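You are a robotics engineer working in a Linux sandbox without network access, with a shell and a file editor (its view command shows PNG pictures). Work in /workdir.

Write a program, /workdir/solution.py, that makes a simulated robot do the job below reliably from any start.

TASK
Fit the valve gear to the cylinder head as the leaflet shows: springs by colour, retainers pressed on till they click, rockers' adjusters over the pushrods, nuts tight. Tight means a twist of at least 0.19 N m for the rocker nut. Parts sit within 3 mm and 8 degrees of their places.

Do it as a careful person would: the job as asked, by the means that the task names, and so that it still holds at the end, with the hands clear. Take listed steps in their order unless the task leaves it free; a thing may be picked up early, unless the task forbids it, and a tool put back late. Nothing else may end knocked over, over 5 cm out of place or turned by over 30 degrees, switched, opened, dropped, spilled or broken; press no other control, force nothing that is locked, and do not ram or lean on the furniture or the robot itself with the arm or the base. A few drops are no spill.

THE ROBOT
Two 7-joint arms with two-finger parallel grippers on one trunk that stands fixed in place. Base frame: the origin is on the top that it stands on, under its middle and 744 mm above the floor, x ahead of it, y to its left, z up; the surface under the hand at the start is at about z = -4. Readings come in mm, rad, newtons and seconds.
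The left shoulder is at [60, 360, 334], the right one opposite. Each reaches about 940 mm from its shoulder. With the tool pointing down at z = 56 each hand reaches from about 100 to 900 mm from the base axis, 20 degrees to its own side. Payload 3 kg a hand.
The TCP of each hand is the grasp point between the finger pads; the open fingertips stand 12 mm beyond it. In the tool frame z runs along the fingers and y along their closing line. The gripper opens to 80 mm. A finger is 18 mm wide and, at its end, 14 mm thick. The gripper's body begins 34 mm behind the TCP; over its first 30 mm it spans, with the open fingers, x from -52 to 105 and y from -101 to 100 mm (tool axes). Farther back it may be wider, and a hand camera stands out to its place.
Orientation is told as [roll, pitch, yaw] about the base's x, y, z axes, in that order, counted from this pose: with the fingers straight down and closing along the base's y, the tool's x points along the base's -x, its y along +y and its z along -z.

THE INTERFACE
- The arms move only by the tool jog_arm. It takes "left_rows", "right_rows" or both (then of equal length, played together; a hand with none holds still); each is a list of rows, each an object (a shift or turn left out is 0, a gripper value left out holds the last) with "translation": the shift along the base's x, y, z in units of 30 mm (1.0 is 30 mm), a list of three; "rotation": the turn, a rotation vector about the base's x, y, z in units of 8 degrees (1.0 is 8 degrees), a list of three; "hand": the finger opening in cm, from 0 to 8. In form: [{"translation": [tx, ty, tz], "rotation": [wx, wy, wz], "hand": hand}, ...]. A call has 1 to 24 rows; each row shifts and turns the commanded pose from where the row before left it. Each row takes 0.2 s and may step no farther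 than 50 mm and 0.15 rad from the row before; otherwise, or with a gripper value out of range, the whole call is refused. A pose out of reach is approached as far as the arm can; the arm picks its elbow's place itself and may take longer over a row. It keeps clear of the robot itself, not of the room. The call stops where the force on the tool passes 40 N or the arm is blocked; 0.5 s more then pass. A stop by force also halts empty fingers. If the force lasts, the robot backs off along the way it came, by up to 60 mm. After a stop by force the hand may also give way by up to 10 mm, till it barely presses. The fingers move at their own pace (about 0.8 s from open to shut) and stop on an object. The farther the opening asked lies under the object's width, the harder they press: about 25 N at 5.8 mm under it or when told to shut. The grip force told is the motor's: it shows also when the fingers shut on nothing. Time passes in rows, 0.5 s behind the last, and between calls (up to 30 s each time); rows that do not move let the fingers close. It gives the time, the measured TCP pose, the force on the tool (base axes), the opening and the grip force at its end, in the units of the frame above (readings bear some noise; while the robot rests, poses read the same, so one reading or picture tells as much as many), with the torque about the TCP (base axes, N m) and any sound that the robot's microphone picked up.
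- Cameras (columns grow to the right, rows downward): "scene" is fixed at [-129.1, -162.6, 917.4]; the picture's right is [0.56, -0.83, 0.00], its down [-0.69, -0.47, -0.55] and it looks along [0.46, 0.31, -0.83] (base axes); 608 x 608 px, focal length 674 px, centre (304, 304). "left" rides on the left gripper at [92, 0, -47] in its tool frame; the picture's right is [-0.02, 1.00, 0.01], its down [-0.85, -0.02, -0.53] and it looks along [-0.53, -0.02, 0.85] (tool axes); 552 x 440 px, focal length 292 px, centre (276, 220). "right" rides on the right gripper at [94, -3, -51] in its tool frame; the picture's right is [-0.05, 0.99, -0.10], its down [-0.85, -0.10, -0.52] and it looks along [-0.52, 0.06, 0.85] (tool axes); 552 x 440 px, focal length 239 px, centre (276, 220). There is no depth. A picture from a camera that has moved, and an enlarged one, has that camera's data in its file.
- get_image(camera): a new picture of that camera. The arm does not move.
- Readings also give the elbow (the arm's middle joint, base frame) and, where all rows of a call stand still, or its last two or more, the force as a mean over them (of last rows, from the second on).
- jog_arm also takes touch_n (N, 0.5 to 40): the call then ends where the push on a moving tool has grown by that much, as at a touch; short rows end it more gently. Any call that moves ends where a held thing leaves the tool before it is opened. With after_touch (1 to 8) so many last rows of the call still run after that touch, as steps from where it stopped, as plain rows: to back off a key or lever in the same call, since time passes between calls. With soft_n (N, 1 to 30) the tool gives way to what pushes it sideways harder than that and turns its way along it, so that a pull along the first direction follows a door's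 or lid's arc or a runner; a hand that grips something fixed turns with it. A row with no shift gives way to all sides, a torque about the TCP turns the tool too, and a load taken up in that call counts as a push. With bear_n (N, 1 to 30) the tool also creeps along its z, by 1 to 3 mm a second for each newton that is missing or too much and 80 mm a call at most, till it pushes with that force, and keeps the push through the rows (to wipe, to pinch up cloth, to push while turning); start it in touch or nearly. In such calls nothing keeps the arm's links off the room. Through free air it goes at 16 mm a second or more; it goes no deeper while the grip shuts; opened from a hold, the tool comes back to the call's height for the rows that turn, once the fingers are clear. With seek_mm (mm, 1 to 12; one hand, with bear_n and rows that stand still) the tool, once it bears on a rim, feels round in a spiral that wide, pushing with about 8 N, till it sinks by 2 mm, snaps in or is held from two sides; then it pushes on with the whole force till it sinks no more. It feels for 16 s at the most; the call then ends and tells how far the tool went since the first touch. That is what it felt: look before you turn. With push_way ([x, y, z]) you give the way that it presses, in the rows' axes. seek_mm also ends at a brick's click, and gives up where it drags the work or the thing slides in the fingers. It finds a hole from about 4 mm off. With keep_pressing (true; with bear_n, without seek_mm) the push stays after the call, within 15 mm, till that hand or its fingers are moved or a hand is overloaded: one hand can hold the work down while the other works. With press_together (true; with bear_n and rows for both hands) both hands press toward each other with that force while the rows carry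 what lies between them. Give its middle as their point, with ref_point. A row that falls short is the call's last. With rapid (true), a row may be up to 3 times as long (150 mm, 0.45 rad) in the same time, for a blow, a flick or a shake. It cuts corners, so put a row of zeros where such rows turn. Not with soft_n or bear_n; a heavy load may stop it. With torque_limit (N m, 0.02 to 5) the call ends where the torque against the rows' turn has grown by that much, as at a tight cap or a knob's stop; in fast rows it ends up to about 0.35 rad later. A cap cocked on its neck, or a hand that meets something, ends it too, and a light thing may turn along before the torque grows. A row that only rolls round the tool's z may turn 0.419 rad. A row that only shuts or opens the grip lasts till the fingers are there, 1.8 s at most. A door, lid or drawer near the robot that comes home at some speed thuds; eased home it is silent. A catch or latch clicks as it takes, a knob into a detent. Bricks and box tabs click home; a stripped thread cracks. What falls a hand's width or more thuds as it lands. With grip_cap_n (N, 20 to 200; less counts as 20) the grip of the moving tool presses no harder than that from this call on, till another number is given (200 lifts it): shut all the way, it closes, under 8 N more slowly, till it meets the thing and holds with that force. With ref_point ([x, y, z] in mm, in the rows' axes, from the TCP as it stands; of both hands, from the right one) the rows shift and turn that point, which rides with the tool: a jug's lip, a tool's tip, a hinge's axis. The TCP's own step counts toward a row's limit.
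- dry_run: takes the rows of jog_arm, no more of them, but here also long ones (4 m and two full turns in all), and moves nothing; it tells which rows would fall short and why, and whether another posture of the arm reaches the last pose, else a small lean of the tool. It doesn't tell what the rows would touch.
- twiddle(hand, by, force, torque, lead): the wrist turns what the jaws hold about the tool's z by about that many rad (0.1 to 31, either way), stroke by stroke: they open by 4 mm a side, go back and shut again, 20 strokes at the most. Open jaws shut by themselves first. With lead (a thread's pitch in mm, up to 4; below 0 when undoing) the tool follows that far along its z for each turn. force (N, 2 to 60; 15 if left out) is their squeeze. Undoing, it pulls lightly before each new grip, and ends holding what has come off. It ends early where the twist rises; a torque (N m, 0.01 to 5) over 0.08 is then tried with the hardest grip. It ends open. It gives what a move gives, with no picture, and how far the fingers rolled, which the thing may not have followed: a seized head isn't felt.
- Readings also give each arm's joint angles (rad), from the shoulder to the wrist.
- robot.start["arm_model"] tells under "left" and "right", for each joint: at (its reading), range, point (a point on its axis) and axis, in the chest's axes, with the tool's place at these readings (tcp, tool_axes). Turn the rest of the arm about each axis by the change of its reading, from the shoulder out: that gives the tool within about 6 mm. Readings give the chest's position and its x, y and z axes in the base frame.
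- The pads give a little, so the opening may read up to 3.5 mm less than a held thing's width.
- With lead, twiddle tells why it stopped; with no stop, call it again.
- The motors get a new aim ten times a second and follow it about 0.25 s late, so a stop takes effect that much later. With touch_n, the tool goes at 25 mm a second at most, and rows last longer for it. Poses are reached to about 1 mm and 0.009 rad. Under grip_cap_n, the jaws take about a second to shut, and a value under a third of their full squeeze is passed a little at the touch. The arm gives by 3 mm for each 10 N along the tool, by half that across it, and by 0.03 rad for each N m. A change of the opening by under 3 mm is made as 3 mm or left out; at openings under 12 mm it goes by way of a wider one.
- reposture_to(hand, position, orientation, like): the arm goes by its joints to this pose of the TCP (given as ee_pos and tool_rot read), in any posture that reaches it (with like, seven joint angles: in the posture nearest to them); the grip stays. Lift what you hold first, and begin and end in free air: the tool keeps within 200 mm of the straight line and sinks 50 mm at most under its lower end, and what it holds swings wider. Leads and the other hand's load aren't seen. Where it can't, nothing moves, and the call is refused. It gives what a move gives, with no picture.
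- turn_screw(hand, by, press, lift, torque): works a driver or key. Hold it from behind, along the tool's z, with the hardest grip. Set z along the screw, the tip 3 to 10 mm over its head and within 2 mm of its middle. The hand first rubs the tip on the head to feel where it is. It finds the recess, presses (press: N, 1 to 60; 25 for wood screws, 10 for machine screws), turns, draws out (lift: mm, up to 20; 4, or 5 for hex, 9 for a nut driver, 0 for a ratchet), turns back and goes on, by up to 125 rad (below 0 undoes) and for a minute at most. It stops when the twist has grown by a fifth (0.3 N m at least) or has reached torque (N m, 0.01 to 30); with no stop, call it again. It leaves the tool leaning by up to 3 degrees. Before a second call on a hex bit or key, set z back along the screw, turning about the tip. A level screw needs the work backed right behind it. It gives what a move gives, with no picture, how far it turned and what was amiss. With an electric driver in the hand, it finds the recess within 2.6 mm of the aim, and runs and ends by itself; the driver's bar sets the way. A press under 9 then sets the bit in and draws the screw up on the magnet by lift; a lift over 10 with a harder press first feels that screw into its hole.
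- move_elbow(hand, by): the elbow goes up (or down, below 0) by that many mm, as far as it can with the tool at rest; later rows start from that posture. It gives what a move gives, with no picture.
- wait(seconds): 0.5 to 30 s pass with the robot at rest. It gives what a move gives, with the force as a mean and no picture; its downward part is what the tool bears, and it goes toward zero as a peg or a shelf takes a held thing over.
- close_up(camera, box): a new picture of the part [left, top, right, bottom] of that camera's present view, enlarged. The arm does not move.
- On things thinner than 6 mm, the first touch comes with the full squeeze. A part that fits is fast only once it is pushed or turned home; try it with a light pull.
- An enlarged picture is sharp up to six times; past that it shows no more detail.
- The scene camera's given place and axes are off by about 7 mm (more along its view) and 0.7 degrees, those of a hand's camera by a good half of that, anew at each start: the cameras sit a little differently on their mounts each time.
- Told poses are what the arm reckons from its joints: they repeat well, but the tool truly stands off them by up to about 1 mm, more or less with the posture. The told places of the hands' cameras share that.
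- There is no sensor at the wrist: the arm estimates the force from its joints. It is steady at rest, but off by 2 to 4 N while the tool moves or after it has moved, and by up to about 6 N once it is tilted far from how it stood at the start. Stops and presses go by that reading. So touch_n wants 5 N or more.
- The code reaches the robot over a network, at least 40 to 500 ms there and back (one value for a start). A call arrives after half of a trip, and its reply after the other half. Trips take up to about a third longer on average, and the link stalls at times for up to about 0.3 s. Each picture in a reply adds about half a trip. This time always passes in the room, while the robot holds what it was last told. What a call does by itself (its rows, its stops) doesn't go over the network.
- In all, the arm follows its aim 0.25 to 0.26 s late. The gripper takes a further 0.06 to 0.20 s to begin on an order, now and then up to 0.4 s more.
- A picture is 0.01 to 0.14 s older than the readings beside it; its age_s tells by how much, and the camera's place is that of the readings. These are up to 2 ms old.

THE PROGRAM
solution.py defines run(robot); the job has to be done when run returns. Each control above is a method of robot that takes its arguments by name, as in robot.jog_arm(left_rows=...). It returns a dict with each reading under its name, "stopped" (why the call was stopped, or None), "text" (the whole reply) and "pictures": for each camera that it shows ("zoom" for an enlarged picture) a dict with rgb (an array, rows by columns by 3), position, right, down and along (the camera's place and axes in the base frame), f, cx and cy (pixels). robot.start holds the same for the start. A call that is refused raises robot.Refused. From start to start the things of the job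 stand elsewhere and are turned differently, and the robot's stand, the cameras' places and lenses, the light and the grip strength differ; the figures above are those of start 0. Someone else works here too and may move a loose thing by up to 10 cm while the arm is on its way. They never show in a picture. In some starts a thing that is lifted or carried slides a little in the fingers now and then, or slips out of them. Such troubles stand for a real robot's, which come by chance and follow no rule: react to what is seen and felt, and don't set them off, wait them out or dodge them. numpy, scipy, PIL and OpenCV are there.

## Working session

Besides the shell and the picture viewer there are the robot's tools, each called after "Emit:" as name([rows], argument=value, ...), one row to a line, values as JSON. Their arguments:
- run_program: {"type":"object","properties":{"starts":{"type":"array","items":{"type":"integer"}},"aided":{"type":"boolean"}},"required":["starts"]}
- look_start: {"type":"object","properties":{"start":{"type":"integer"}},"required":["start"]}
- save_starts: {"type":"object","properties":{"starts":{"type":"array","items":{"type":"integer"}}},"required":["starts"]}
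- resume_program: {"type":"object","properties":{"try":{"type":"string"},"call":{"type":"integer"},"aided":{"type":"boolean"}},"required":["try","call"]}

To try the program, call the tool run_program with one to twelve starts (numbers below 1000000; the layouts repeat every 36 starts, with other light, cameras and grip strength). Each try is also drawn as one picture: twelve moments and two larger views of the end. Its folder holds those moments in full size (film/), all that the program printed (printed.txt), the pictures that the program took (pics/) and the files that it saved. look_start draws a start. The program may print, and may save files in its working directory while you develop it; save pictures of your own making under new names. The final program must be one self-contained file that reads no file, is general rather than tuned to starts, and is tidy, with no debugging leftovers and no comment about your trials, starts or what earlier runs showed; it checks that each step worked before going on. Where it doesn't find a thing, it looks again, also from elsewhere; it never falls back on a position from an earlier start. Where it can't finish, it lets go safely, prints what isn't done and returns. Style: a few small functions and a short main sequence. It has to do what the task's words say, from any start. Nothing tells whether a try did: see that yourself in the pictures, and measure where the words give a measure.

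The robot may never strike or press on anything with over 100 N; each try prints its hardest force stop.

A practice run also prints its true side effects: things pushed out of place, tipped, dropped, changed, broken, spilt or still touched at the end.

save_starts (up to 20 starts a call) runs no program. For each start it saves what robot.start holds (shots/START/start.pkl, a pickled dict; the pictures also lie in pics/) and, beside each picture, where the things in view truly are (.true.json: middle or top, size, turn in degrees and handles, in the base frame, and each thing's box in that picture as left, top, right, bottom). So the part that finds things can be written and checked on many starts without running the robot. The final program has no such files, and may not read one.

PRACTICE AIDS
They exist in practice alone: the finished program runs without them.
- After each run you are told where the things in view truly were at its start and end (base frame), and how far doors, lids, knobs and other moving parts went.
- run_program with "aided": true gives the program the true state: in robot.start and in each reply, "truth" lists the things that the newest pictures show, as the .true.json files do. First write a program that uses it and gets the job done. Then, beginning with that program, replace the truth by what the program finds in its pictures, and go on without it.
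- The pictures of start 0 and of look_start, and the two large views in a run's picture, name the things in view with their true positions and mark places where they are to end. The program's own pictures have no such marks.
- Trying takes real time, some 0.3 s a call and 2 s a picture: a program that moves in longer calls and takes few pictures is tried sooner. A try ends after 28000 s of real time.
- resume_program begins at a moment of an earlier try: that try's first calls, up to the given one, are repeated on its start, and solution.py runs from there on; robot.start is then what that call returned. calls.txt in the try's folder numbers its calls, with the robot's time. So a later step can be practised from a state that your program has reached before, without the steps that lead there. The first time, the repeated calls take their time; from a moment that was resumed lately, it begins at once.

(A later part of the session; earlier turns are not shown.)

```bash
cd /workdir && wc -l src/*.py && cat src/a_geometry.py src/b_parts.py
```

```text
  119 src/a_geometry.py
   66 src/b_parts.py
  120 src/c_view.py
  195 src/d_find.py
  102 src/e_arm.py
  182 src/f_bench.py
  784 total
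import copy
import itertools

import cv2
import numpy as np
from numpy.linalg import inv, norm
from scipy import ndimage
from scipy.spatial import ConvexHull, cKDTree
from scipy.spatial.transform import Rotation

# ---------------------------------------------------------------- geometry

UP = np.array([0.0, 0.0, 1.0])


def frame(place=(0, 0, 0), turn=(0, 0, 0), scale=1.0):
    """A 4 x 4 pose from a place and a rotation vector."""
    pose = np.eye(4)
    pose[:3, :3] = cv2.Rodrigues(np.array(turn, float))[0] * scale
    pose[:3, 3] = place
    return pose


def turned(x=0.0, y=0.0, z=0.0):
    return frame(turn=(x, y, z))


def shifted(x=0.0, y=0.0, z=0.0):
    return frame((x, y, z))


def apply(pose, points):
    return np.asarray(points, float) @ pose[:3, :3].T + pose[:3, 3]


def distance(a, b):
    return norm(a[:3, 3] - b[:3, 3])


def turn_between(a, b):
    return Rotation.from_matrix(b[:3, :3] @ a[:3, :3].T).as_rotvec()


def yaw_of(pose):
    return np.arctan2(pose[1, 0] - pose[0, 1], pose[0, 0] + pose[1, 1])


def blend(a, b, share):
    pose = frame(turn=share * turn_between(a, b)) @ a
    pose[:3, 3] = a[:3, 3] + share * (b[:3, 3] - a[:3, 3])
    return pose


def paced(poses, step):
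    """Even steps along a chain of poses, none longer than step or than a row may turn."""
    lengths = [max(distance(a, b) / step, norm(turn_between(a, b)) / 0.13, 1e-6) for a, b in zip(poses, poses[1:])]
    marks = np.r_[0, np.cumsum(lengths)]
    shares = np.interp(np.linspace(0, marks[-1], int(marks[-1]) + 2)[1:-1], marks, np.arange(len(poses)))
    return [blend(poses[int(s)], poses[int(s) + 1], s % 1) for s in shares] + [poses[-1]]


def box(x0, x1, y0, y1, z0, z1):
    return np.array(list(itertools.product((x0, x1), (y0, y1), (z0, z1))), float)


def lathe(x, y, *profile, sides=20):
    """The corners of an upright turned solid, from (radius, height) pairs."""
    a = np.arange(sides) * 2 * np.pi / sides
    return np.vstack([np.c_[x + 1.01 * r * np.sin(a), y + 1.01 * r * np.cos(a), z + 0 * a] for r, z in profile])


def drum(x, y, radius, z0, z1, sides=20):
    return lathe(x, y, (radius, z0), (radius, z1), sides=sides)


class Shape:
    """A union of convex solids, with points strung along their edges."""

    def __init__(self, solids, spacing, floor=-np.inf):
        self.solids, self.corners, self.planes, rows = solids, np.vstack(solids), [], []
        for corners in solids:
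            hull = ConvexHull(corners)
            normals = hull.equations[:, :3]
            self.planes.append(np.unique(hull.equations.round(5), axis=0))
            for i, k in np.ndindex(hull.neighbors.shape):
                j = hull.neighbors[i, k]
                if i < j and normals[i] @ normals[j] < 0.9999:
                    a, b = corners[np.delete(hull.simplices[i], k)]
                    count = int(norm(b - a) / spacing + 0.7)
                    rows += [(a + (n + 0.5) / count * (b - a), (b - a) / norm(b - a), normals[i], normals[j])
                             for n in range(count)]
        self.points, self.tangents, self.left, self.right = np.array(
            [row for row in rows if row[0][2] > floor]).transpose(1, 0, 2)
        self.sharp = (self.left * self.right).sum(1) < 0.8
        self.middles = np.array([solid.mean(0) for solid in solids])
        self.radii = np.array([norm(solid - solid.mean(0), axis=1).max() for solid in solids])

    def hides(self, eye, points):
        """Which of the points the shape hides from the eye."""
        hidden = np.zeros(len(points), bool)
        rays, middles = points - eye, self.middles - eye
        lengths = norm(rays, axis=1)
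        end = 1 - 0.6 / lengths
        aside = (middles ** 2).sum(1) - (middles @ rays.T / lengths).max(1, initial=0) ** 2
        for planes in itertools.compress(self.planes, aside < self.radii ** 2):
            slope = planes[:, :3] @ rays.T + 1e-9
            cut = -(planes[:, :3] @ eye + planes[:, 3])[:, None] / slope
            enter, leave = np.where(slope < 0, cut, 0).max(0), np.where(slope > 0, cut, 2).min(0)
            hidden |= (enter < leave - 1e-4) & (enter < end)
        return hidden

    def edges(self, eye):
        """The indices of the points on the creases and outlines that the eye sees."""
        rays = eye - self.points
        a, b = (rays * self.left).sum(1) > 0, (rays * self.right).sum(1) > 0
        index = np.flatnonzero((a != b) | (self.sharp & a & b))
        return index[~self.hides(eye, self.points[index])]


# ---------------------------------------------------------------- the parts, in nominal mm
# The head's origin is the middle of its deck: x along the studs, y toward the pushrods.
# A part's origin is its middle, z up as it is fitted; a rocker's adjuster lies at +y.

STATIONS = (-78, -26, 26, 78)
SPAN = 32
LABEL_Y = -51.6
DECK = 46
BOARD = 11.5


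def head_solids():
    solids = [box(-115.5, 115.5, -57.7, 57.7, -DECK, 0), box(-122.8, 122.8, -52, 64.8, -5.8, -3.3)]
    for x in STATIONS:
        solids += [box(x - 13.5, x + 13.5, -11.8, 11.8, 0, 40), drum(x, 0, 4, 40, 69),
                   box(x - 13.5, x - 10.6, -11.8, 11.8, 40, 43.2), box(x + 10.6, x + 13.5, -11.8, 11.8, 40, 43.2),
                   drum(x, -SPAN, 3.5, 5, 45), lathe(x, -SPAN, (7.6, 0), (7.6, 8.4), (5.8, 11.3)),
                   drum(x, SPAN, 6.5, -0.1, 0.02), box(x - 10.8, x + 10.8, -56.1, -47.2, -0.1, 0.1)]
    return solids


def rocker_solids():
    solids = [box(-10, 10, -12, 12, -9, 9), drum(0, 0, 4.5, -9.02, 9.02),
              lathe(0, -SPAN, (5.4, -2.6), (6.9, -0.6), (6.9, 4.3), (5.4, 6.3)),
              lathe(0, SPAN, (5.1, -2.3), (6.1, -0.8), (6.1, 5.6), (5.1, 7.1)),
              drum(0, SPAN, 5.9, 7.1, 11.1, sides=6), drum(0, SPAN, 2.9, 11.1, 14.3, sides=10)]
    return solids + [np.vstack([box(-5.7, 5.7, 11.9 * s, 12 * s, -4, 7.5), box(-4.3, 4.3, 29 * s, 29.1 * s, -0.7, 5.6)])
                     for s in (-1, 1)]


SPRING = [drum(0, 0, 12, -17, 17), drum(0, 0, 8.4, -17.02, 17.02)]
SOLIDS = {
    "red spring": SPRING,
    "blue spring": SPRING,
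    "retainer": [drum(0, 0, 12.5, -4.5, 4.5), drum(0, 0, 5, -4.52, 4.52)],
    "pushrod": [lathe(0, 0, (5, -33), (6, -32), (6, 32), (5, 33))],
    "rocker": rocker_solids(),
    "nut": [drum(0, 0, 12.5, -3, 9), drum(0, 0, 8, -9, -3), drum(0, 0, 5, -9.02, 9.02)],
}
# A standing pushrod's sides mirror what is round them, so it is known by its top.
ROD_TOP = lathe(0, 0, (6, 24), (6, 32), (5, 33))
# Per step: the seat's y and z on the head, and how far above it the part comes free.
STEPS = {"spring": (-SPAN, 17, 46), "retainer": (-SPAN, 38.5, 12), "pushrod": (SPAN, 11, 22),
         "rocker": (0, 49, 30), "nut": (0, 67, 12)}
# How far above an upright part's middle the fingertips hold it.
HOLD = {"red spring": 6, "blue spring": 6, "retainer": -2.5, "pushrod": 18, "rocker": -3, "nut": -0.5}
# Mean and spread of log red/green, log green/blue and log brightness, against the grey of the deck.
TINTS = {
    "red spring": ((0.72, 0.06, -0.4), (0.2, 0.14, 0.6)),
    "blue spring": ((-0.38, -0.5, -0.4), (0.14, 0.15, 0.6)),
    "retainer": ((-0.04, -0.1, -0.5), (0.05, 0.08, 0.5)),
    "pushrod": ((0.02, 0.06, -0.1), (0.05, 0.08, 0.4)),
    "rocker": ((0.01, 0.05, -0.3), (0.05, 0.08, 0.45)),
    "nut": ((0.17, 0.72, -0.1), (0.1, 0.22, 0.6)),
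    "paper": ((0.0, 0.02, 0.3), (0.06, 0.09, 0.3)),
    "red cloth": ((0.65, 0.12, -0.3), (0.16, 0.1, 0.7)),
    "blue cloth": ((-0.24, -0.33, -0.6), (0.09, 0.11, 0.7)),
    "mat": ((-0.19, 0.1, -0.25), (0.05, 0.07, 0.5)),
}


def part_shapes(scale):
    shapes = {kind: Shape([scale * solid for solid in solids], 1.5) for kind, solids in SOLIDS.items()}
    return shapes | {"rod top": Shape([scale * ROD_TOP], 1.0, floor=24.2 * scale)}
```

```bash
cd /workdir && cat src/c_view.py src/d_find.py
```

```text
# ---------------------------------------------------------------- pictures

def hand_pose(reading, side):
    """The TCP's pose with z up the gripper, y along the closing line and the camera at -x."""
    pose = frame(reading[side + "_ee_pos"])
    pose[:3, :3] = Rotation.from_euler("xyz", reading[side + "_tool_rot"]).as_matrix()
    return pose


def finger_solids(gap):
    g = gap / 2
    return [solid * (1, s, 1) for s in (-1, 1) for solid in (
        box(-10.5, 10.5, g - 1, g + 15.5, -13.5, 8),
        np.vstack([box(-11, 11, g + 7, g + 16, 6, 7), box(-12, 12, g + 9, g + 26, 24, 35)]))]


class View:
    """A hand camera's picture, with the shapes that stand in its way."""

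    def __init__(self, picture, hand, gap):
        self.rgb = cv2.GaussianBlur(picture["rgb"].astype(np.float32), (0, 0), 0.7)
        self.focal, self.centre = picture["f"], np.array([picture["cx"], picture["cy"]]) - 0.5
        self.pose = frame(picture["position"])
        self.pose[:3, :3] = Rotation.from_matrix(np.c_[picture["right"], picture["down"], picture["along"]]).as_matrix()
        self.hand, self.screens = hand, [(Shape(finger_solids(gap), 30), hand)]
        self.unhanded = self.clear()

    def but(self, **changes):
        view = copy.copy(self)
        vars(view).update(changes)
        return view

    def project(self, points):
        return self.centre + self.focal * points[..., :2] / np.maximum(points[..., 2:], 1)

    def pixels(self, points):
        return self.project(apply(inv(self.pose), points))

    def on_level(self, pixels, z):
        rays = np.c_[(np.reshape(pixels, (-1, 2)) - self.centre) / self.focal, np.ones(len(pixels))] @ self.pose[:3, :3].T
        return self.pose[:3, 3] + rays * (z - self.pose[2, 3]) / np.minimum(rays[:, 2:], -0.05)

    def colours(self, pixels):
        grid = np.atleast_2d(pixels[..., 0]).astype(np.float32), np.atleast_2d(pixels[..., 1]).astype(np.float32)
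        return cv2.remap(self.rgb, *grid, cv2.INTER_LINEAR, borderMode=cv2.BORDER_REPLICATE).reshape(*pixels.shape[:-1], 3)

    def shows(self, points):
        pixels = self.pixels(points)
        seen = (pixels > 2).all(1) & (pixels < np.array(self.rgb.shape[1::-1]) - 3).all(1)
        for shape, pose in self.screens:
            seen[seen] = ~shape.hides(apply(inv(pose), self.pose[:3, 3]), apply(inv(pose), points[seen]))
        return seen

    def clear(self):
        """A mask of the pixels that none of the screens covers."""
        mask = np.ones(self.rgb.shape[:2], np.uint8)
        for shape, pose in self.screens:
            for solid in shape.solids:
                cv2.fillConvexPoly(mask, cv2.convexHull(np.int32(self.pixels(apply(pose, solid)).round())), 0)
        return mask

    def outline(self, shape, pose):
        """The shape's edge points in sight and their directions, in its own frame."""
        index = shape.edges(apply(inv(pose), self.pose[:3, 3]))
        index = index[self.shows(apply(pose, shape.points[index]))]
        return shape.points[index], shape.tangents[index]

    def match(self, points, tangents, relative, reach):
        """The picture's nearest edges across an outline: their pixels, normals and strengths."""
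        pixels = self.project(apply(relative, points))
        along = self.project(apply(relative, points + 0.1 * tangents)) - pixels
        along /= norm(along, axis=1, keepdims=True) + 1e-9
        normal = along[:, ::-1] * (1, -1)
        step = max(0.5, reach / 12)
        offsets = np.arange(-reach - 2 * step, reach + 2.01 * step, step)
        lines = pixels[:, None] + offsets[:, None] * normal[:, None]
        profile = sum(self.colours(lines + k * along[:, None]) for k in (-1.5, 0, 1.5)) / 3
        slope = norm(profile[:, 2:] - profile[:, :-2], axis=2) / (2 * step) / (profile.mean((1, 2)) + 25)[:, None]
        a, m, b = slope[:, :-2], slope[:, 1:-1], slope[:, 2:]
        merit = ((m >= a) & (m > b)) * m / (m + 0.1) * np.exp(-(offsets[2:-2] / reach) ** 2)
        k = np.arange(len(pixels)), merit.argmax(1)
        shift = offsets[2 + k[1]] + step * np.clip(0.5 * (b[k] - a[k]) / (2 * m[k] - a[k] - b[k] + 1e-9), -1, 1)
        return pixels + shift[:, None] * normal, normal, (merit[k] > 0) * m[k] ** 2 / (m[k] ** 2 + 0.06 ** 2)


def adjust(sightings, spread, reaches):
    """Robust least squares for the x that lays each (shape, view, place), at place(x), on the view's edges."""
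    spread = np.array(spread, float)
    x, support = np.zeros(len(spread)), 0.0
    for n, reach in enumerate(reaches):
        if n % 3 == 0:
            outlines = [(view, place, *view.outline(shape, place(x * spread))) for shape, view, place in sightings]
        rows, strengths = [], []
        for view, place, points, tangents in outlines:
            if len(points) > 8:
                poses = inv(view.pose) @ [place((x + dx) * spread) for dx in np.r_[[0 * x], 1e-3 * np.eye(len(x))]]
                target, normal, strength = view.match(points, tangents, poses[0], reach)
                rows.append([((view.project(apply(pose, points)) - target) * normal).sum(1) for pose in poses])
                strengths.append(strength)
        if not rows:
            return x * spread, 0.0
        rows, strength = np.hstack(rows), np.concatenate(strengths)
        error, slopes, step = rows[0], (rows[1:] - rows[0]).T / 1e-3, 0 * x
        for _ in range(5):
            weight = strength / (1 + ((error + slopes @ step) / max(0.5, reach / 4)) ** 2) / reach ** 2
            step = -np.linalg.solve(slopes.T @ (slopes * weight[:, None]) + np.eye(len(x)), slopes.T @ (weight * error) + x)
        x += step
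        support = np.mean(strength * np.exp(-(error + slopes @ step) ** 2))
    return x * spread, support


def fit(shape, pose, views, spread, reaches):
    """The pose, moved and turned about its own axes, that suits the views best, and its share of true edges."""
    def place(x):
        return pose @ frame(x[:3], x[3:])

    best, support = adjust([(shape, view, place) for view in views], spread, reaches)
    return place(best), support


# ---------------------------------------------------------------- finding loose parts

class Part:
    def __init__(self, kind, pose, merit=0.0, views=()):
        self.kind, self.pose, self.merit, self.views = kind, pose, merit, list(views)

    @property
    def place(self):
        return self.pose[:3, 3]

    @property
    def lean(self):
        """How far the part is from standing the way it is fitted."""
        up = self.pose[2, 2] if self.kind in ("rocker", "nut") else abs(self.pose[2, 2])
        return np.arccos(np.clip(up, -1, 1))


def likeness(rgb, kind):
    """From 0 to 1: how well colours suit a kind of thing."""
    r, g, b = np.moveaxis(np.log((rgb + 10) / 150), -1, 0)
    mean, spread = np.float32(TINTS[kind])
    misfit = (((np.stack([r - g, g - b, (r + g + b) / 3], -1) - mean) / spread) ** 2).sum(-1)
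    return 1 / (1 + (misfit / 4) ** 2)


def peaks(score, count, floor=0.0):
    rows, cols = np.nonzero((score >= cv2.dilate(score, np.ones((9, 9)))) & (score > floor))
    return np.c_[cols, rows][np.argsort(-score[rows, cols])[:count]]


def spots(image, size):
    return cv2.GaussianBlur(image, (0, 0), size) - cv2.GaussianBlur(image, (0, 0), 2 * size)


def silhouette(view, shape, pose, margin=0):
    """A mask of the shape as the view has it, and the pixel of the mask's corner."""
    corners = [view.pixels(apply(pose, solid)) for solid in shape.solids]
    low, high = (np.clip(f(np.vstack(corners), axis=0), -200, 800).astype(int) for f in (np.min, np.max))
    mask = np.zeros((high - low + 2 * margin + 2)[::-1], np.uint8)
    for pixels in corners:
        cv2.fillConvexPoly(mask, cv2.convexHull(np.int32((pixels - low + margin) * 8)), 1, shift=3)
    return mask, low - margin


def attitudes(kind):
    """The ways in which a loose part can lie."""
    lying = turned(x=np.pi / 2)
    if kind == "rocker":
        return [turned(z=a) @ turned(y=roll) for a in np.arange(16) * np.pi / 16 for roll in (0, np.pi / 2)]
    return [np.eye(4)] + [turned(z=a) @ lying for a in np.arange(16) * np.pi / (8 if kind == "nut" else 16)]


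def covering_poses(view, like, shape, poses):
    """Each pose shifted to where the shape best covers a patch of colour, and the contrast there."""
    padded = cv2.copyMakeBorder(like, 300, 500, 300, 400, cv2.BORDER_CONSTANT, value=0.3)
    for pose in poses:
        slack = int(10 * view.focal / distance(view.pose, pose))
        mask, corner = silhouette(view, shape, pose, 5)
        rim = cv2.dilate(mask, np.ones((9, 9))) - mask
        (left, top), (rows, cols) = corner + 300 - slack, np.add(mask.shape, 2 * slack)
        score = cv2.matchTemplate(padded[top:top + rows, left:left + cols],
                                  np.float32(mask / max(mask.sum(), 1) - rim / max(rim.sum(), 1)), cv2.TM_CCORR)
        _, best, _, at = cv2.minMaxLoc(score)
        place = view.on_level([view.pixels(pose[:3, 3]) + at - slack], pose[2, 3])[0]
        yield best, frame(place - pose[:3, 3]) @ pose


def part_guesses(view, kind, shape, ground):
    """Rough poses of parts of one kind, each with its contrast."""
    like = likeness(view.rgb, kind)
    size = view.focal / (view.pose[2, 3] - ground)
    patches = spots(like * view.clear(), 5 * size)
    resting = [(attitude, ground - apply(attitude, shape.corners)[:, 2].min()) for attitude in attitudes(kind)]
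    for seed in peaks(patches, 25, 0.08):
        if in_work_area(view.on_level([seed], ground + 20)[0]):
            poses = [frame(view.on_level([seed], z)[0]) @ attitude for attitude, z in resting]
            first, *others = covering_poses(view, like, shape, poses)
            yield from (found for found in (first, max(others, key=lambda f: f[0])) if found[0] > 0.33)
            if kind == "pushrod":
                half = shape.corners[:, 2].max()
                yield 3 * patches[seed[1], seed[0]], frame(view.on_level([seed], ground + 7 + 2 * half)[0] - half * UP)


def in_work_area(place):
    return 30 < place[0] < 700 and abs(place[1]) < 740


def colour_share(kind, points, views):
    """How much of what the views show at these points has the kind's colour."""
    shares = [likeness(view.colours(view.pixels(points)), kind)[view.shows(points)] for view in views]
    return np.concatenate(shares + [[0.0]]).mean()


def contrast(kind, shape, pose, view):
    """How much more the part's silhouette has its colour than the rim round it."""
    mask, corner = silhouette(view, shape, pose, 6)
    rim = cv2.dilate(mask, np.ones((11, 11))) - cv2.dilate(mask, np.ones((3, 3)))
    shares = []
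    for area in (mask, rim):
        pixels = np.argwhere(area)[::3, ::-1] + corner
        pixels = pixels[(pixels >= 0).all(1) & (pixels < view.rgb.shape[1::-1]).all(1)]
        pixels = pixels[view.unhanded[pixels[:, 1], pixels[:, 0]] > 0]
        shares.append(likeness(view.rgb[pixels[:, 1], pixels[:, 0]], kind).sum() / (len(pixels) + 1))
    return shares[0] - shares[1]


def fit_part(kind, shapes, pose, views, sway=0.12):
    """The part near a pose, with a merit from its edges and its colour."""
    shape, sway = (shapes["rod top"], 0) if kind == "pushrod" and pose[2, 2] > 0.95 else (shapes[kind], sway)
    views = sorted(views, key=lambda view: distance(view.pose, pose))
    views = list(itertools.islice((view for view in views if view.shows(apply(pose, shape.points[::9])).mean() > 0.3), 4))
    if not views:
        return Part(kind, pose)
    reaches = np.geomspace(max(4, 5 * views[0].focal / distance(views[0].pose, pose)), 1.7, 6)
    pose, support = fit(shape, pose, views, [3, 3, 3, sway, sway, 0.1 * (kind == "rocker")], reaches)
    merit = support * np.clip(0.4 + 1.3 * np.mean([contrast(kind, shape, pose, view) for view in views]), 0, 1)
    if kind == "rocker":
        locknut = shape.solids[4] * (0.7, 1, 1)
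        merit += 0.3 * np.subtract(*[colour_share("nut", apply(pose, locknut * (1, end, 1)), views) for end in (1, -1)])
    return Part(kind, pose, merit, views)


def lookalikes(kind):
    """Rounds of turns after which a part looks much the same."""
    if kind == "rocker":
        rolls = [turned(z=end) @ turned(y=roll) for end in (0, np.pi) for roll in np.arange(8) * np.pi / 4]
        return [rolls, [turned(x=pitch) for pitch in (-0.25, 0, 0.25)], rolls[:8]]
    leans = [turned(0.7 * np.cos(a), 0.7 * np.sin(a)) for a in np.arange(6) * np.pi / 3]
    return [[]] if kind == "pushrod" else [leans, [turned(x=np.pi)]]


def settle(part, shapes, views):
    """The best of the poses that the part might be mistaken for."""
    def best(poses):
        return max([part] + [fit_part(part.kind, shapes, pose, views) for pose in poses], key=lambda rival: rival.merit)

    if part.kind not in ("rocker", "pushrod"):
        part = best(frame(part.place + z * UP) for z in (-10, -4, 2))
    for turns in lookalikes(part.kind):
        part = best(part.pose @ turn for turn in turns)
        part = best(shifted(z=z) @ part.pose for z in (-5, 5))
    if part.kind != "rocker" and part.lean < 0.17:
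        part = fit_part(part.kind, shapes, frame(part.place), views, sway=0)
    return part


def head_guesses(view):
    """Poses of the head from rows of four evenly spaced bores or labels."""
    level = 52
    r, g, b = np.log(view.rgb + 25).transpose(2, 0, 1)
    size = 4 * view.focal / (view.pose[2, 3] - level)
    for score, y in ((-spots(r + g + b, size), SPAN), (spots(r + b - 2 * g, size) + abs(spots(r - b, size)), LABEL_Y)):
        points = view.on_level(peaks(score, 40), level)
            scale = norm(b - a) / np.ptp(STATIONS)
            if 0.85 < scale < 1.15 and all(norm(points - a - t * (b - a), axis=1).min() < 4 for t in (1 / 3, 2 / 3)):
                yield frame((a + b) / 2, np.arctan2(*(b - a)[1::-1]) * UP, scale) @ shifted(y=-y)


def calibrate(shape, poses, views, spread, reaches):
    """Fits a camera's mount along with a shape's place, yaw and size. Gives support, mount and the first pose."""
    def placed(pose, x):
        return pose @ frame(x[6:9], x[9] * UP, 1 + x[10])

    def sighting(pose, view):
        return shape, view, lambda x: view.pose @ inv(view.pose @ frame(x[:3], x[3:6])) @ placed(pose, x)

    best, support = adjust([sighting(pose, view) for pose, view in zip(poses, views)], spread, reaches)
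    return support, frame(best[:3], best[3:6]), placed(poses[0], best)


def large_patches(view, kind):
    patch = cv2.morphologyEx(np.uint8(likeness(view.rgb, kind) > 0.4) * view.clear(), cv2.MORPH_CLOSE, np.ones((7, 7)))
    mask = np.zeros_like(patch)
    for line in cv2.findContours(patch, cv2.RETR_EXTERNAL, cv2.CHAIN_APPROX_SIMPLE)[0]:
        if cv2.contourArea(line) > 1500:
            cv2.fillPoly(mask, [cv2.convexHull(line) if kind == "paper" else line], 1)
    return mask


def bulk(views, kind, table, height):
    """Points on the outside of what the views' large patches of one colour may be, sloping away from the robot."""
    axes = np.arange(150, 720, 10), np.arange(-780, 780, 10), table + np.arange(10, height, 10)
    grid = np.stack(np.meshgrid(*axes, indexing="ij"), -1)
    votes = np.zeros((2, *grid.shape[:3]))
    for view in views:
        pixels = np.float32(view.pixels(grid)).reshape(len(grid), -1, 2)
        mask, clear = large_patches(view, kind), cv2.erode(view.clear(), np.ones((21, 21)), borderValue=0)
        votes += [cv2.remap(m * clear, pixels, None, cv2.INTER_NEAREST).reshape(grid.shape[:3]) for m in (mask, 1 - mask)]
    full = np.logical_and.accumulate(votes[1] <= 0.3 * votes[0], axis=2)
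    foot = cv2.morphologyEx(np.uint8(full[..., 0] & (votes[0, ..., 0] > 0)), cv2.MORPH_OPEN, np.ones((3, 3)))
    full &= grid[..., 2] - table < 19 * (np.cumsum(foot, 0) * foot)[..., None]
    return grid[full & ~ndimage.binary_erosion(full)]
```

```bash
cd /workdir && cat src/e_arm.py src/f_bench.py
```

```text
# ---------------------------------------------------------------- the arms

class Trouble(Exception):
    """A step did not work."""


class Arm:
    KEEP_OUT = 315

    def __init__(self, robot, side):
        self.robot, self.side, self.reply = robot, side, robot.start
        self.sign = 1 if side == "left" else -1
        self.shoulder = np.array([60.0, 360.0 * self.sign])
        self.aim = self.pose
        self.mount, self.gain, self.held = np.eye(4), np.float32(1), None

    @property
    def pose(self):
        return hand_pose(self.reply, self.side)

    @property
    def gap(self):
        return self.reply[self.side + "_finger_gap"]

    def radius(self, pose):
        return norm(pose[:2, 3] - self.shoulder)

    def easy_yaw(self, place):
        """The yaw that leaves the wrist in the middle of its range."""
        x, y = place[:2] - self.shoulder
        return np.arctan2(y, x) - self.sign * np.pi / 4

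    def wrist(self, pose):
        return (yaw_of(pose) - self.easy_yaw(pose[:3, 3]) + np.pi) % (2 * np.pi) - np.pi

    def may_reach(self, pose):
        """A rough test of reach. A hand that leans away from the shoulder gets nearer to it."""
        radius = self.radius(pose @ shifted(z=180))
        return 210 + 0.45 * min(pose[2, 3], 150) < radius < 780 and abs(self.wrist(pose)) < 2.75

    def pushed_out(self, pose, radius=KEEP_OUT):
        return frame([*(pose[:2, 3] - self.shoulder) * max(radius / self.radius(pose) - 1, 0), 0]) @ pose

    def way(self, start, goal):
        """Poses from start to goal that go round the arm's own foot and keep the wrist in range."""
        ends = np.array([[*p[:3, 3], self.wrist(p), *turn_between(turned(z=yaw_of(p)), p)] for p in (start, goal)])
        radius = min(self.KEEP_OUT, self.radius(start), self.radius(goal))
        poses = []
        for state in np.linspace(*ends, 7)[1:]:
            place = self.pushed_out(frame(state[:3]), radius)[:3, 3]
            poses.append(frame(place, state[4:]) @ turned(z=state[3] + self.easy_yaw(place)))
        return poses

    def rows(self, poses):
        return {self.side + "_rows": [
            {"translation": ((b[:3, 3] - a[:3, 3]) / 30).tolist(), "rotation": (np.degrees(turn_between(a, b)) / 8).tolist()}
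            for a, b in zip([self.aim] + poses, poses)]}

    def can_follow(self, poses):
        return "short" not in self.robot.dry_run(**self.rows(self.way(self.aim, poses[0]) + poses[1:]))["text"]

    def jog(self, poses, **how):
        self.note(self.robot.jog_arm(**self.rows(poses), **how), poses[-1])

    def note(self, reply, aim):
        """Keeps the reckoned aim of the motors near to what the arm reads."""
        self.reply = reply
        arrived = not reply["stopped"] and distance(aim, self.pose) < 3
        self.aim = blend(aim, self.pose, 0.4) if arrived else self.pose

    def follow(self, poses, step=36.0, **how):
        """Moves through the poses. Tells whether it got to the end or was stopped."""
        poses = paced([self.aim] + poses, step)
        for first in range(0, len(poses), 24):
            chunk = poses[first:first + 24]
            self.jog(chunk, **how)
            if self.reply["stopped"]:
                return False
            if distance(chunk[-1], self.pose) > (5 if "short" in self.reply["text"] else 13):
                raise Trouble(f"the {self.side} arm fell short")
        return True

    def travel(self, goal):
        if not self.follow(self.way(self.aim, goal)):
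            raise Trouble(self.reply["stopped"])

    def feel(self, goal, step=5.0, force=9):
        """A slow straight move that ends at a touch. Tells whether it got to the goal."""
        return self.follow([goal], step, touch_n=force)

    def open(self, gap):
        self.note(self.robot.jog_arm(**{self.side + "_rows": [{"hand": float(np.clip(gap, 0, 80)) / 10}]}), self.aim)

    def park(self):
        goal = frame((350, 620 * self.sign, 300), (0, 0, 0.3 * self.sign))
        if distance(goal, self.pose) > 20:
            self.travel(goal)

    def picture(self):
        return View(self.robot.get_image(camera=self.side)["pictures"][self.side], self.pose, self.gap)


# ---------------------------------------------------------------- the bench

LIKELY, SURE = 0.4, 0.62


class Seat:
    """A part's place on the head."""

    def __init__(self, kind, step, station):
        y, z, self.entry = STEPS[step]
        self.kind, self.step, self.station, self.place = kind, step, station, np.array([STATIONS[station], y, z])

    def __str__(self):
        return f"{self.kind} {self.station + 1}"


class Bench:
    """What is known of the head, the loose parts and the things that stand round them."""

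    def __init__(self, robot):
        self.arms = [Arm(robot, "left"), Arm(robot, "right")]
        self.active, self.scale, self.head = None, 1.0, np.eye(4)
        self.body, self.shapes = Shape(head_solids(), 4), {}
        self.fitted, self.loose, self.mistaken = [], [], []
        self.leaflet = self.cloths = self.rack = self.mat = np.zeros((0, 3))

    @property
    def board(self):
        return self.head[2, 3] - DECK * self.scale

    def use(self, arm):
        for other in self.arms:
            if other is not arm:
                other.park()
        self.active = arm

    def corrected(self, arm, view):
        return view.but(pose=view.pose @ arm.mount, rgb=view.rgb * arm.gain, screens=view.screens + [(self.body, self.head)])

    def look(self, arm):
        return self.corrected(arm, arm.picture())

    def sweep(self, arm, shift=0):
        """Pictures from straight above the arm's half of the bench."""
        self.use(arm)
        arm.open(0)
        views = []
        for n, y in enumerate((530, 380, 230, 80)):
            for x in (335 + shift / 4, 455 - shift / 4)[::(-1) ** n]:
                arm.travel(frame((x, arm.sign * (y + shift), 260 + shift / 2), (0, 0.55, 0)))
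                views.append(arm.picture())
        return views

    def circle(self, arm, place):
        """Pictures of one place from all round."""
        self.use(arm)
        arm.open(80)
        above = arm.pushed_out(frame((*place[:2], 195)), 330)
        views = []
        for wrist in (2.25, 0.75, -0.75, -2.25):
            arm.travel(above @ turned(z=arm.easy_yaw(place) + arm.sign * wrist))
            views.append(arm.picture())
        return views

    def find_head(self, views):
        """The head's likeliest pose, with its size, and the view that shows it."""
        bare = Shape(head_solids(), 4)
        found = [(*fit(bare, guess, [view], [5, 5, 0, 0, 0, 0.05], [6, 4, 3, 2]), view)
                 for view in views for guess in head_guesses(view)]
        pose, support, view = max(found, key=lambda f: f[1], default=(None, 0, None))
        log('find_head', support)  # dev
        if support < 0.5:
            raise Trouble("the cylinder head was not found")
        return pose, view

    def calibrate(self, arm, views, guess, eye):
        """Finds how the arm's camera sits and what it takes for grey. Gives the head's pose, with its size."""
        close = self.circle(arm, guess[:3, 3])
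        pads = Shape([box(-9, 9, a * s, b * s, -9.8, 5.5) for s in (-1, 1) for a, b in ((40, 49), (49, 54))], 1)
        tries = []
        for start in (shifted(z=z) for z in (-7, 0, 7)):
            moved = [view.but(pose=view.pose @ start, screens=[]) for view in close]
            rough = start @ calibrate(pads, [view.hand for view in close], moved, [3, 3, 4] + [0] * 8, np.geomspace(20, 3, 8))[1]
            moved = [view.but(pose=view.pose @ rough) for view in views + close]
            for grow in (0.96, 1, 1.04):
                poses = [eye @ frame(scale=grow) @ inv(eye) @ guess] * len(moved)
                support, mount, pose = calibrate(self.body, poses, moved, [2, 2, 3] + [0.007] * 3 + [5, 5, 8, 0.02, 0.03],
                                                 [16, 16, 12, 12, 8, 6, 4, 3, 2, 2, 2])
                tries.append((support, rough @ mount, pose))
        support, arm.mount, pose = max(tries, key=lambda t: t[0])
        log('calibrate', arm.side, np.array([t[0] for t in tries]), arm.mount[:3, 3], pose[:3, 3], norm(pose[:3, 0]))  # dev
        if support < 0.48:
            raise Trouble("the cylinder head could not be measured")
        deck = apply(pose, [(x, y, 0.5) for x in range(-104, 105, 13) for y in range(-40, 53, 13)])
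        moved = [view.but(pose=view.pose @ arm.mount, screens=view.screens + [(self.body, pose)]) for view in close]
        greys = np.vstack([view.colours(view.pixels(deck))[view.shows(deck)] for view in moved])
        arm.gain = np.float32(135 / np.median(greys, 0))
        return pose

    def measure(self, shift):
        """Finds the head, calibrates both cameras on it and takes stock of the bench."""
        views = {arm: self.sweep(arm, shift) for arm in self.arms}
        guess, view = self.find_head(sum(views.values(), []))
        poses = [self.calibrate(arm, views[arm], guess, view.pose) for arm in self.arms[::-1]]
        self.scale = np.mean([norm(pose[:3, 0]) for pose in poses])
        self.head = frame(poses[-1][:3, 3], yaw_of(poses[-1]) * UP)
        self.shapes = part_shapes(self.scale)
        self.record([])
        self.take_stock([self.corrected(arm, view) for arm in self.arms for view in views[arm]])

    def survey(self, shift):
        arms = sorted(self.arms, key=lambda arm: arm is not self.active)
        self.take_stock([self.corrected(arm, view) for arm in arms for view in self.sweep(arm, shift)])

    def take_stock(self, views):
        table = self.board - BOARD
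        self.leaflet = bulk(views, "paper", table, 290)
        self.cloths = np.vstack([bulk(views, kind, table, 115) for kind in ("red cloth", "blue cloth")])
        self.loose = []
        for kind in ("red spring", "blue spring", "nut", "rocker", "retainer", "pushrod"):
            self.find_parts(kind, views)
        racked = [part for part in self.loose if part.kind == "pushrod" and part.place[2] > self.board + 36 * self.scale]
        self.rack = np.vstack([drum(*part.place[:2], 26, self.board, self.board + 21 * self.scale) for part in racked]
                              or [self.rack])
        grid = np.array(list(itertools.product(range(120, 560, 6), range(-560, 560, 6), [self.board])))
        green = sum((likeness(view.colours(view.pixels(grid)), "mat") > 0.4) & view.shows(grid) for view in views)
        self.mat = grid[green > 1]
        if not self.fitted:
            self.colours = [max(("red spring", "blue spring"), key=lambda kind: colour_share(kind, label, views))
                            for label in (self.on_head(box(x - 8.5, x + 8.5, -54, -49, 0.5, 0.6)) for x in STATIONS)]
        log('stock', self.colours, *[f'\n   {p.kind} {p.place} lean {p.lean:.2f} merit {p.merit:.2f}' for p in self.loose])  # dev

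    def find_parts(self, kind, views):
        """Adds the parts of one kind to the loose ones."""
        shape, found, tried = self.shapes[kind], [], []
        missing = (2 if "spring" in kind else 4) - sum(seat.kind == kind for seat in self.fitted)
        guesses = [guess for view in views * (missing > 0) for guess in part_guesses(view, kind, shape, self.board - 3)]
        for _, pose in sorted(guesses, key=lambda guess: -guess[0]):
            if sum(part.merit > SURE for part in found) >= missing or len(tried) > 120:
                break
            if self.is_vacant(pose, self.loose + found) and sum(distance(pose, other) < 12 for other in tried) < 3:
                tried.append(pose)
                part = max((fit_part(kind, self.shapes, shifted(z=z) @ pose, views) for z in (-8, 3)), key=lambda p: p.merit)
                part = settle(part, self.shapes, part.views) if part.merit > 0.28 else part
                if part.merit > LIKELY and self.is_vacant(part.pose, self.loose + found) and self.is_resting(part):
                    found.append(part)
        log('found', kind, len(guesses), len(tried), np.array(sorted([p.merit for p in found])[::-1]))  # dev
        self.loose += sorted(found, key=lambda part: -part.merit)[:missing]

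    def is_vacant(self, pose, parts):
        place = pose[:3, 3]
        taken = [norm(self.points(part) - place, axis=1).min() < 11 for part in parts + self.mistaken]
        in_head = (abs(apply(inv(self.head), place)[:2] / self.scale - (0, 3)) < (126, 65)).all()
        return in_work_area(place) and not (any(taken) or in_head or (norm(self.leaflet[:, :2] - place[:2], axis=1) < 8).any())

    def is_resting(self, part):
        return -BOARD - 4 < apply(part.pose, self.shapes[part.kind].corners)[:, 2].min() - self.board < 10

    def points(self, part):
        return apply(part.pose, np.vstack([self.shapes[part.kind].points[::4], self.shapes[part.kind].corners]))

    def on_head(self, points):
        return apply(self.head, self.scale * np.asarray(points))

    def seated(self, seat):
        return Part(seat.kind, self.head @ frame(self.scale * seat.place))

    def record(self, fitted):
        self.fitted = fitted
        solids = head_solids() + [solid + seat.place for seat in fitted for solid in SOLIDS[seat.kind]]
        self.body = Shape([self.scale * solid for solid in solids], 3)

    def track_head(self, view):
        """Updates the head's pose from a close view. Tells whether it is still about there."""
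        view = view.but(screens=[screen for screen in view.screens if screen[0] is not self.body])
        pose, support = fit(self.body, self.head, [view], [2, 2, 1, 0, 0, 0.01], [8, 6, 4, 3, 2, 2])
        log('head', pose[:3, 3], round(yaw_of(pose), 4), round(support, 2))  # dev
        if support > 0.42:
            self.head = pose
        return support > 0.42
```

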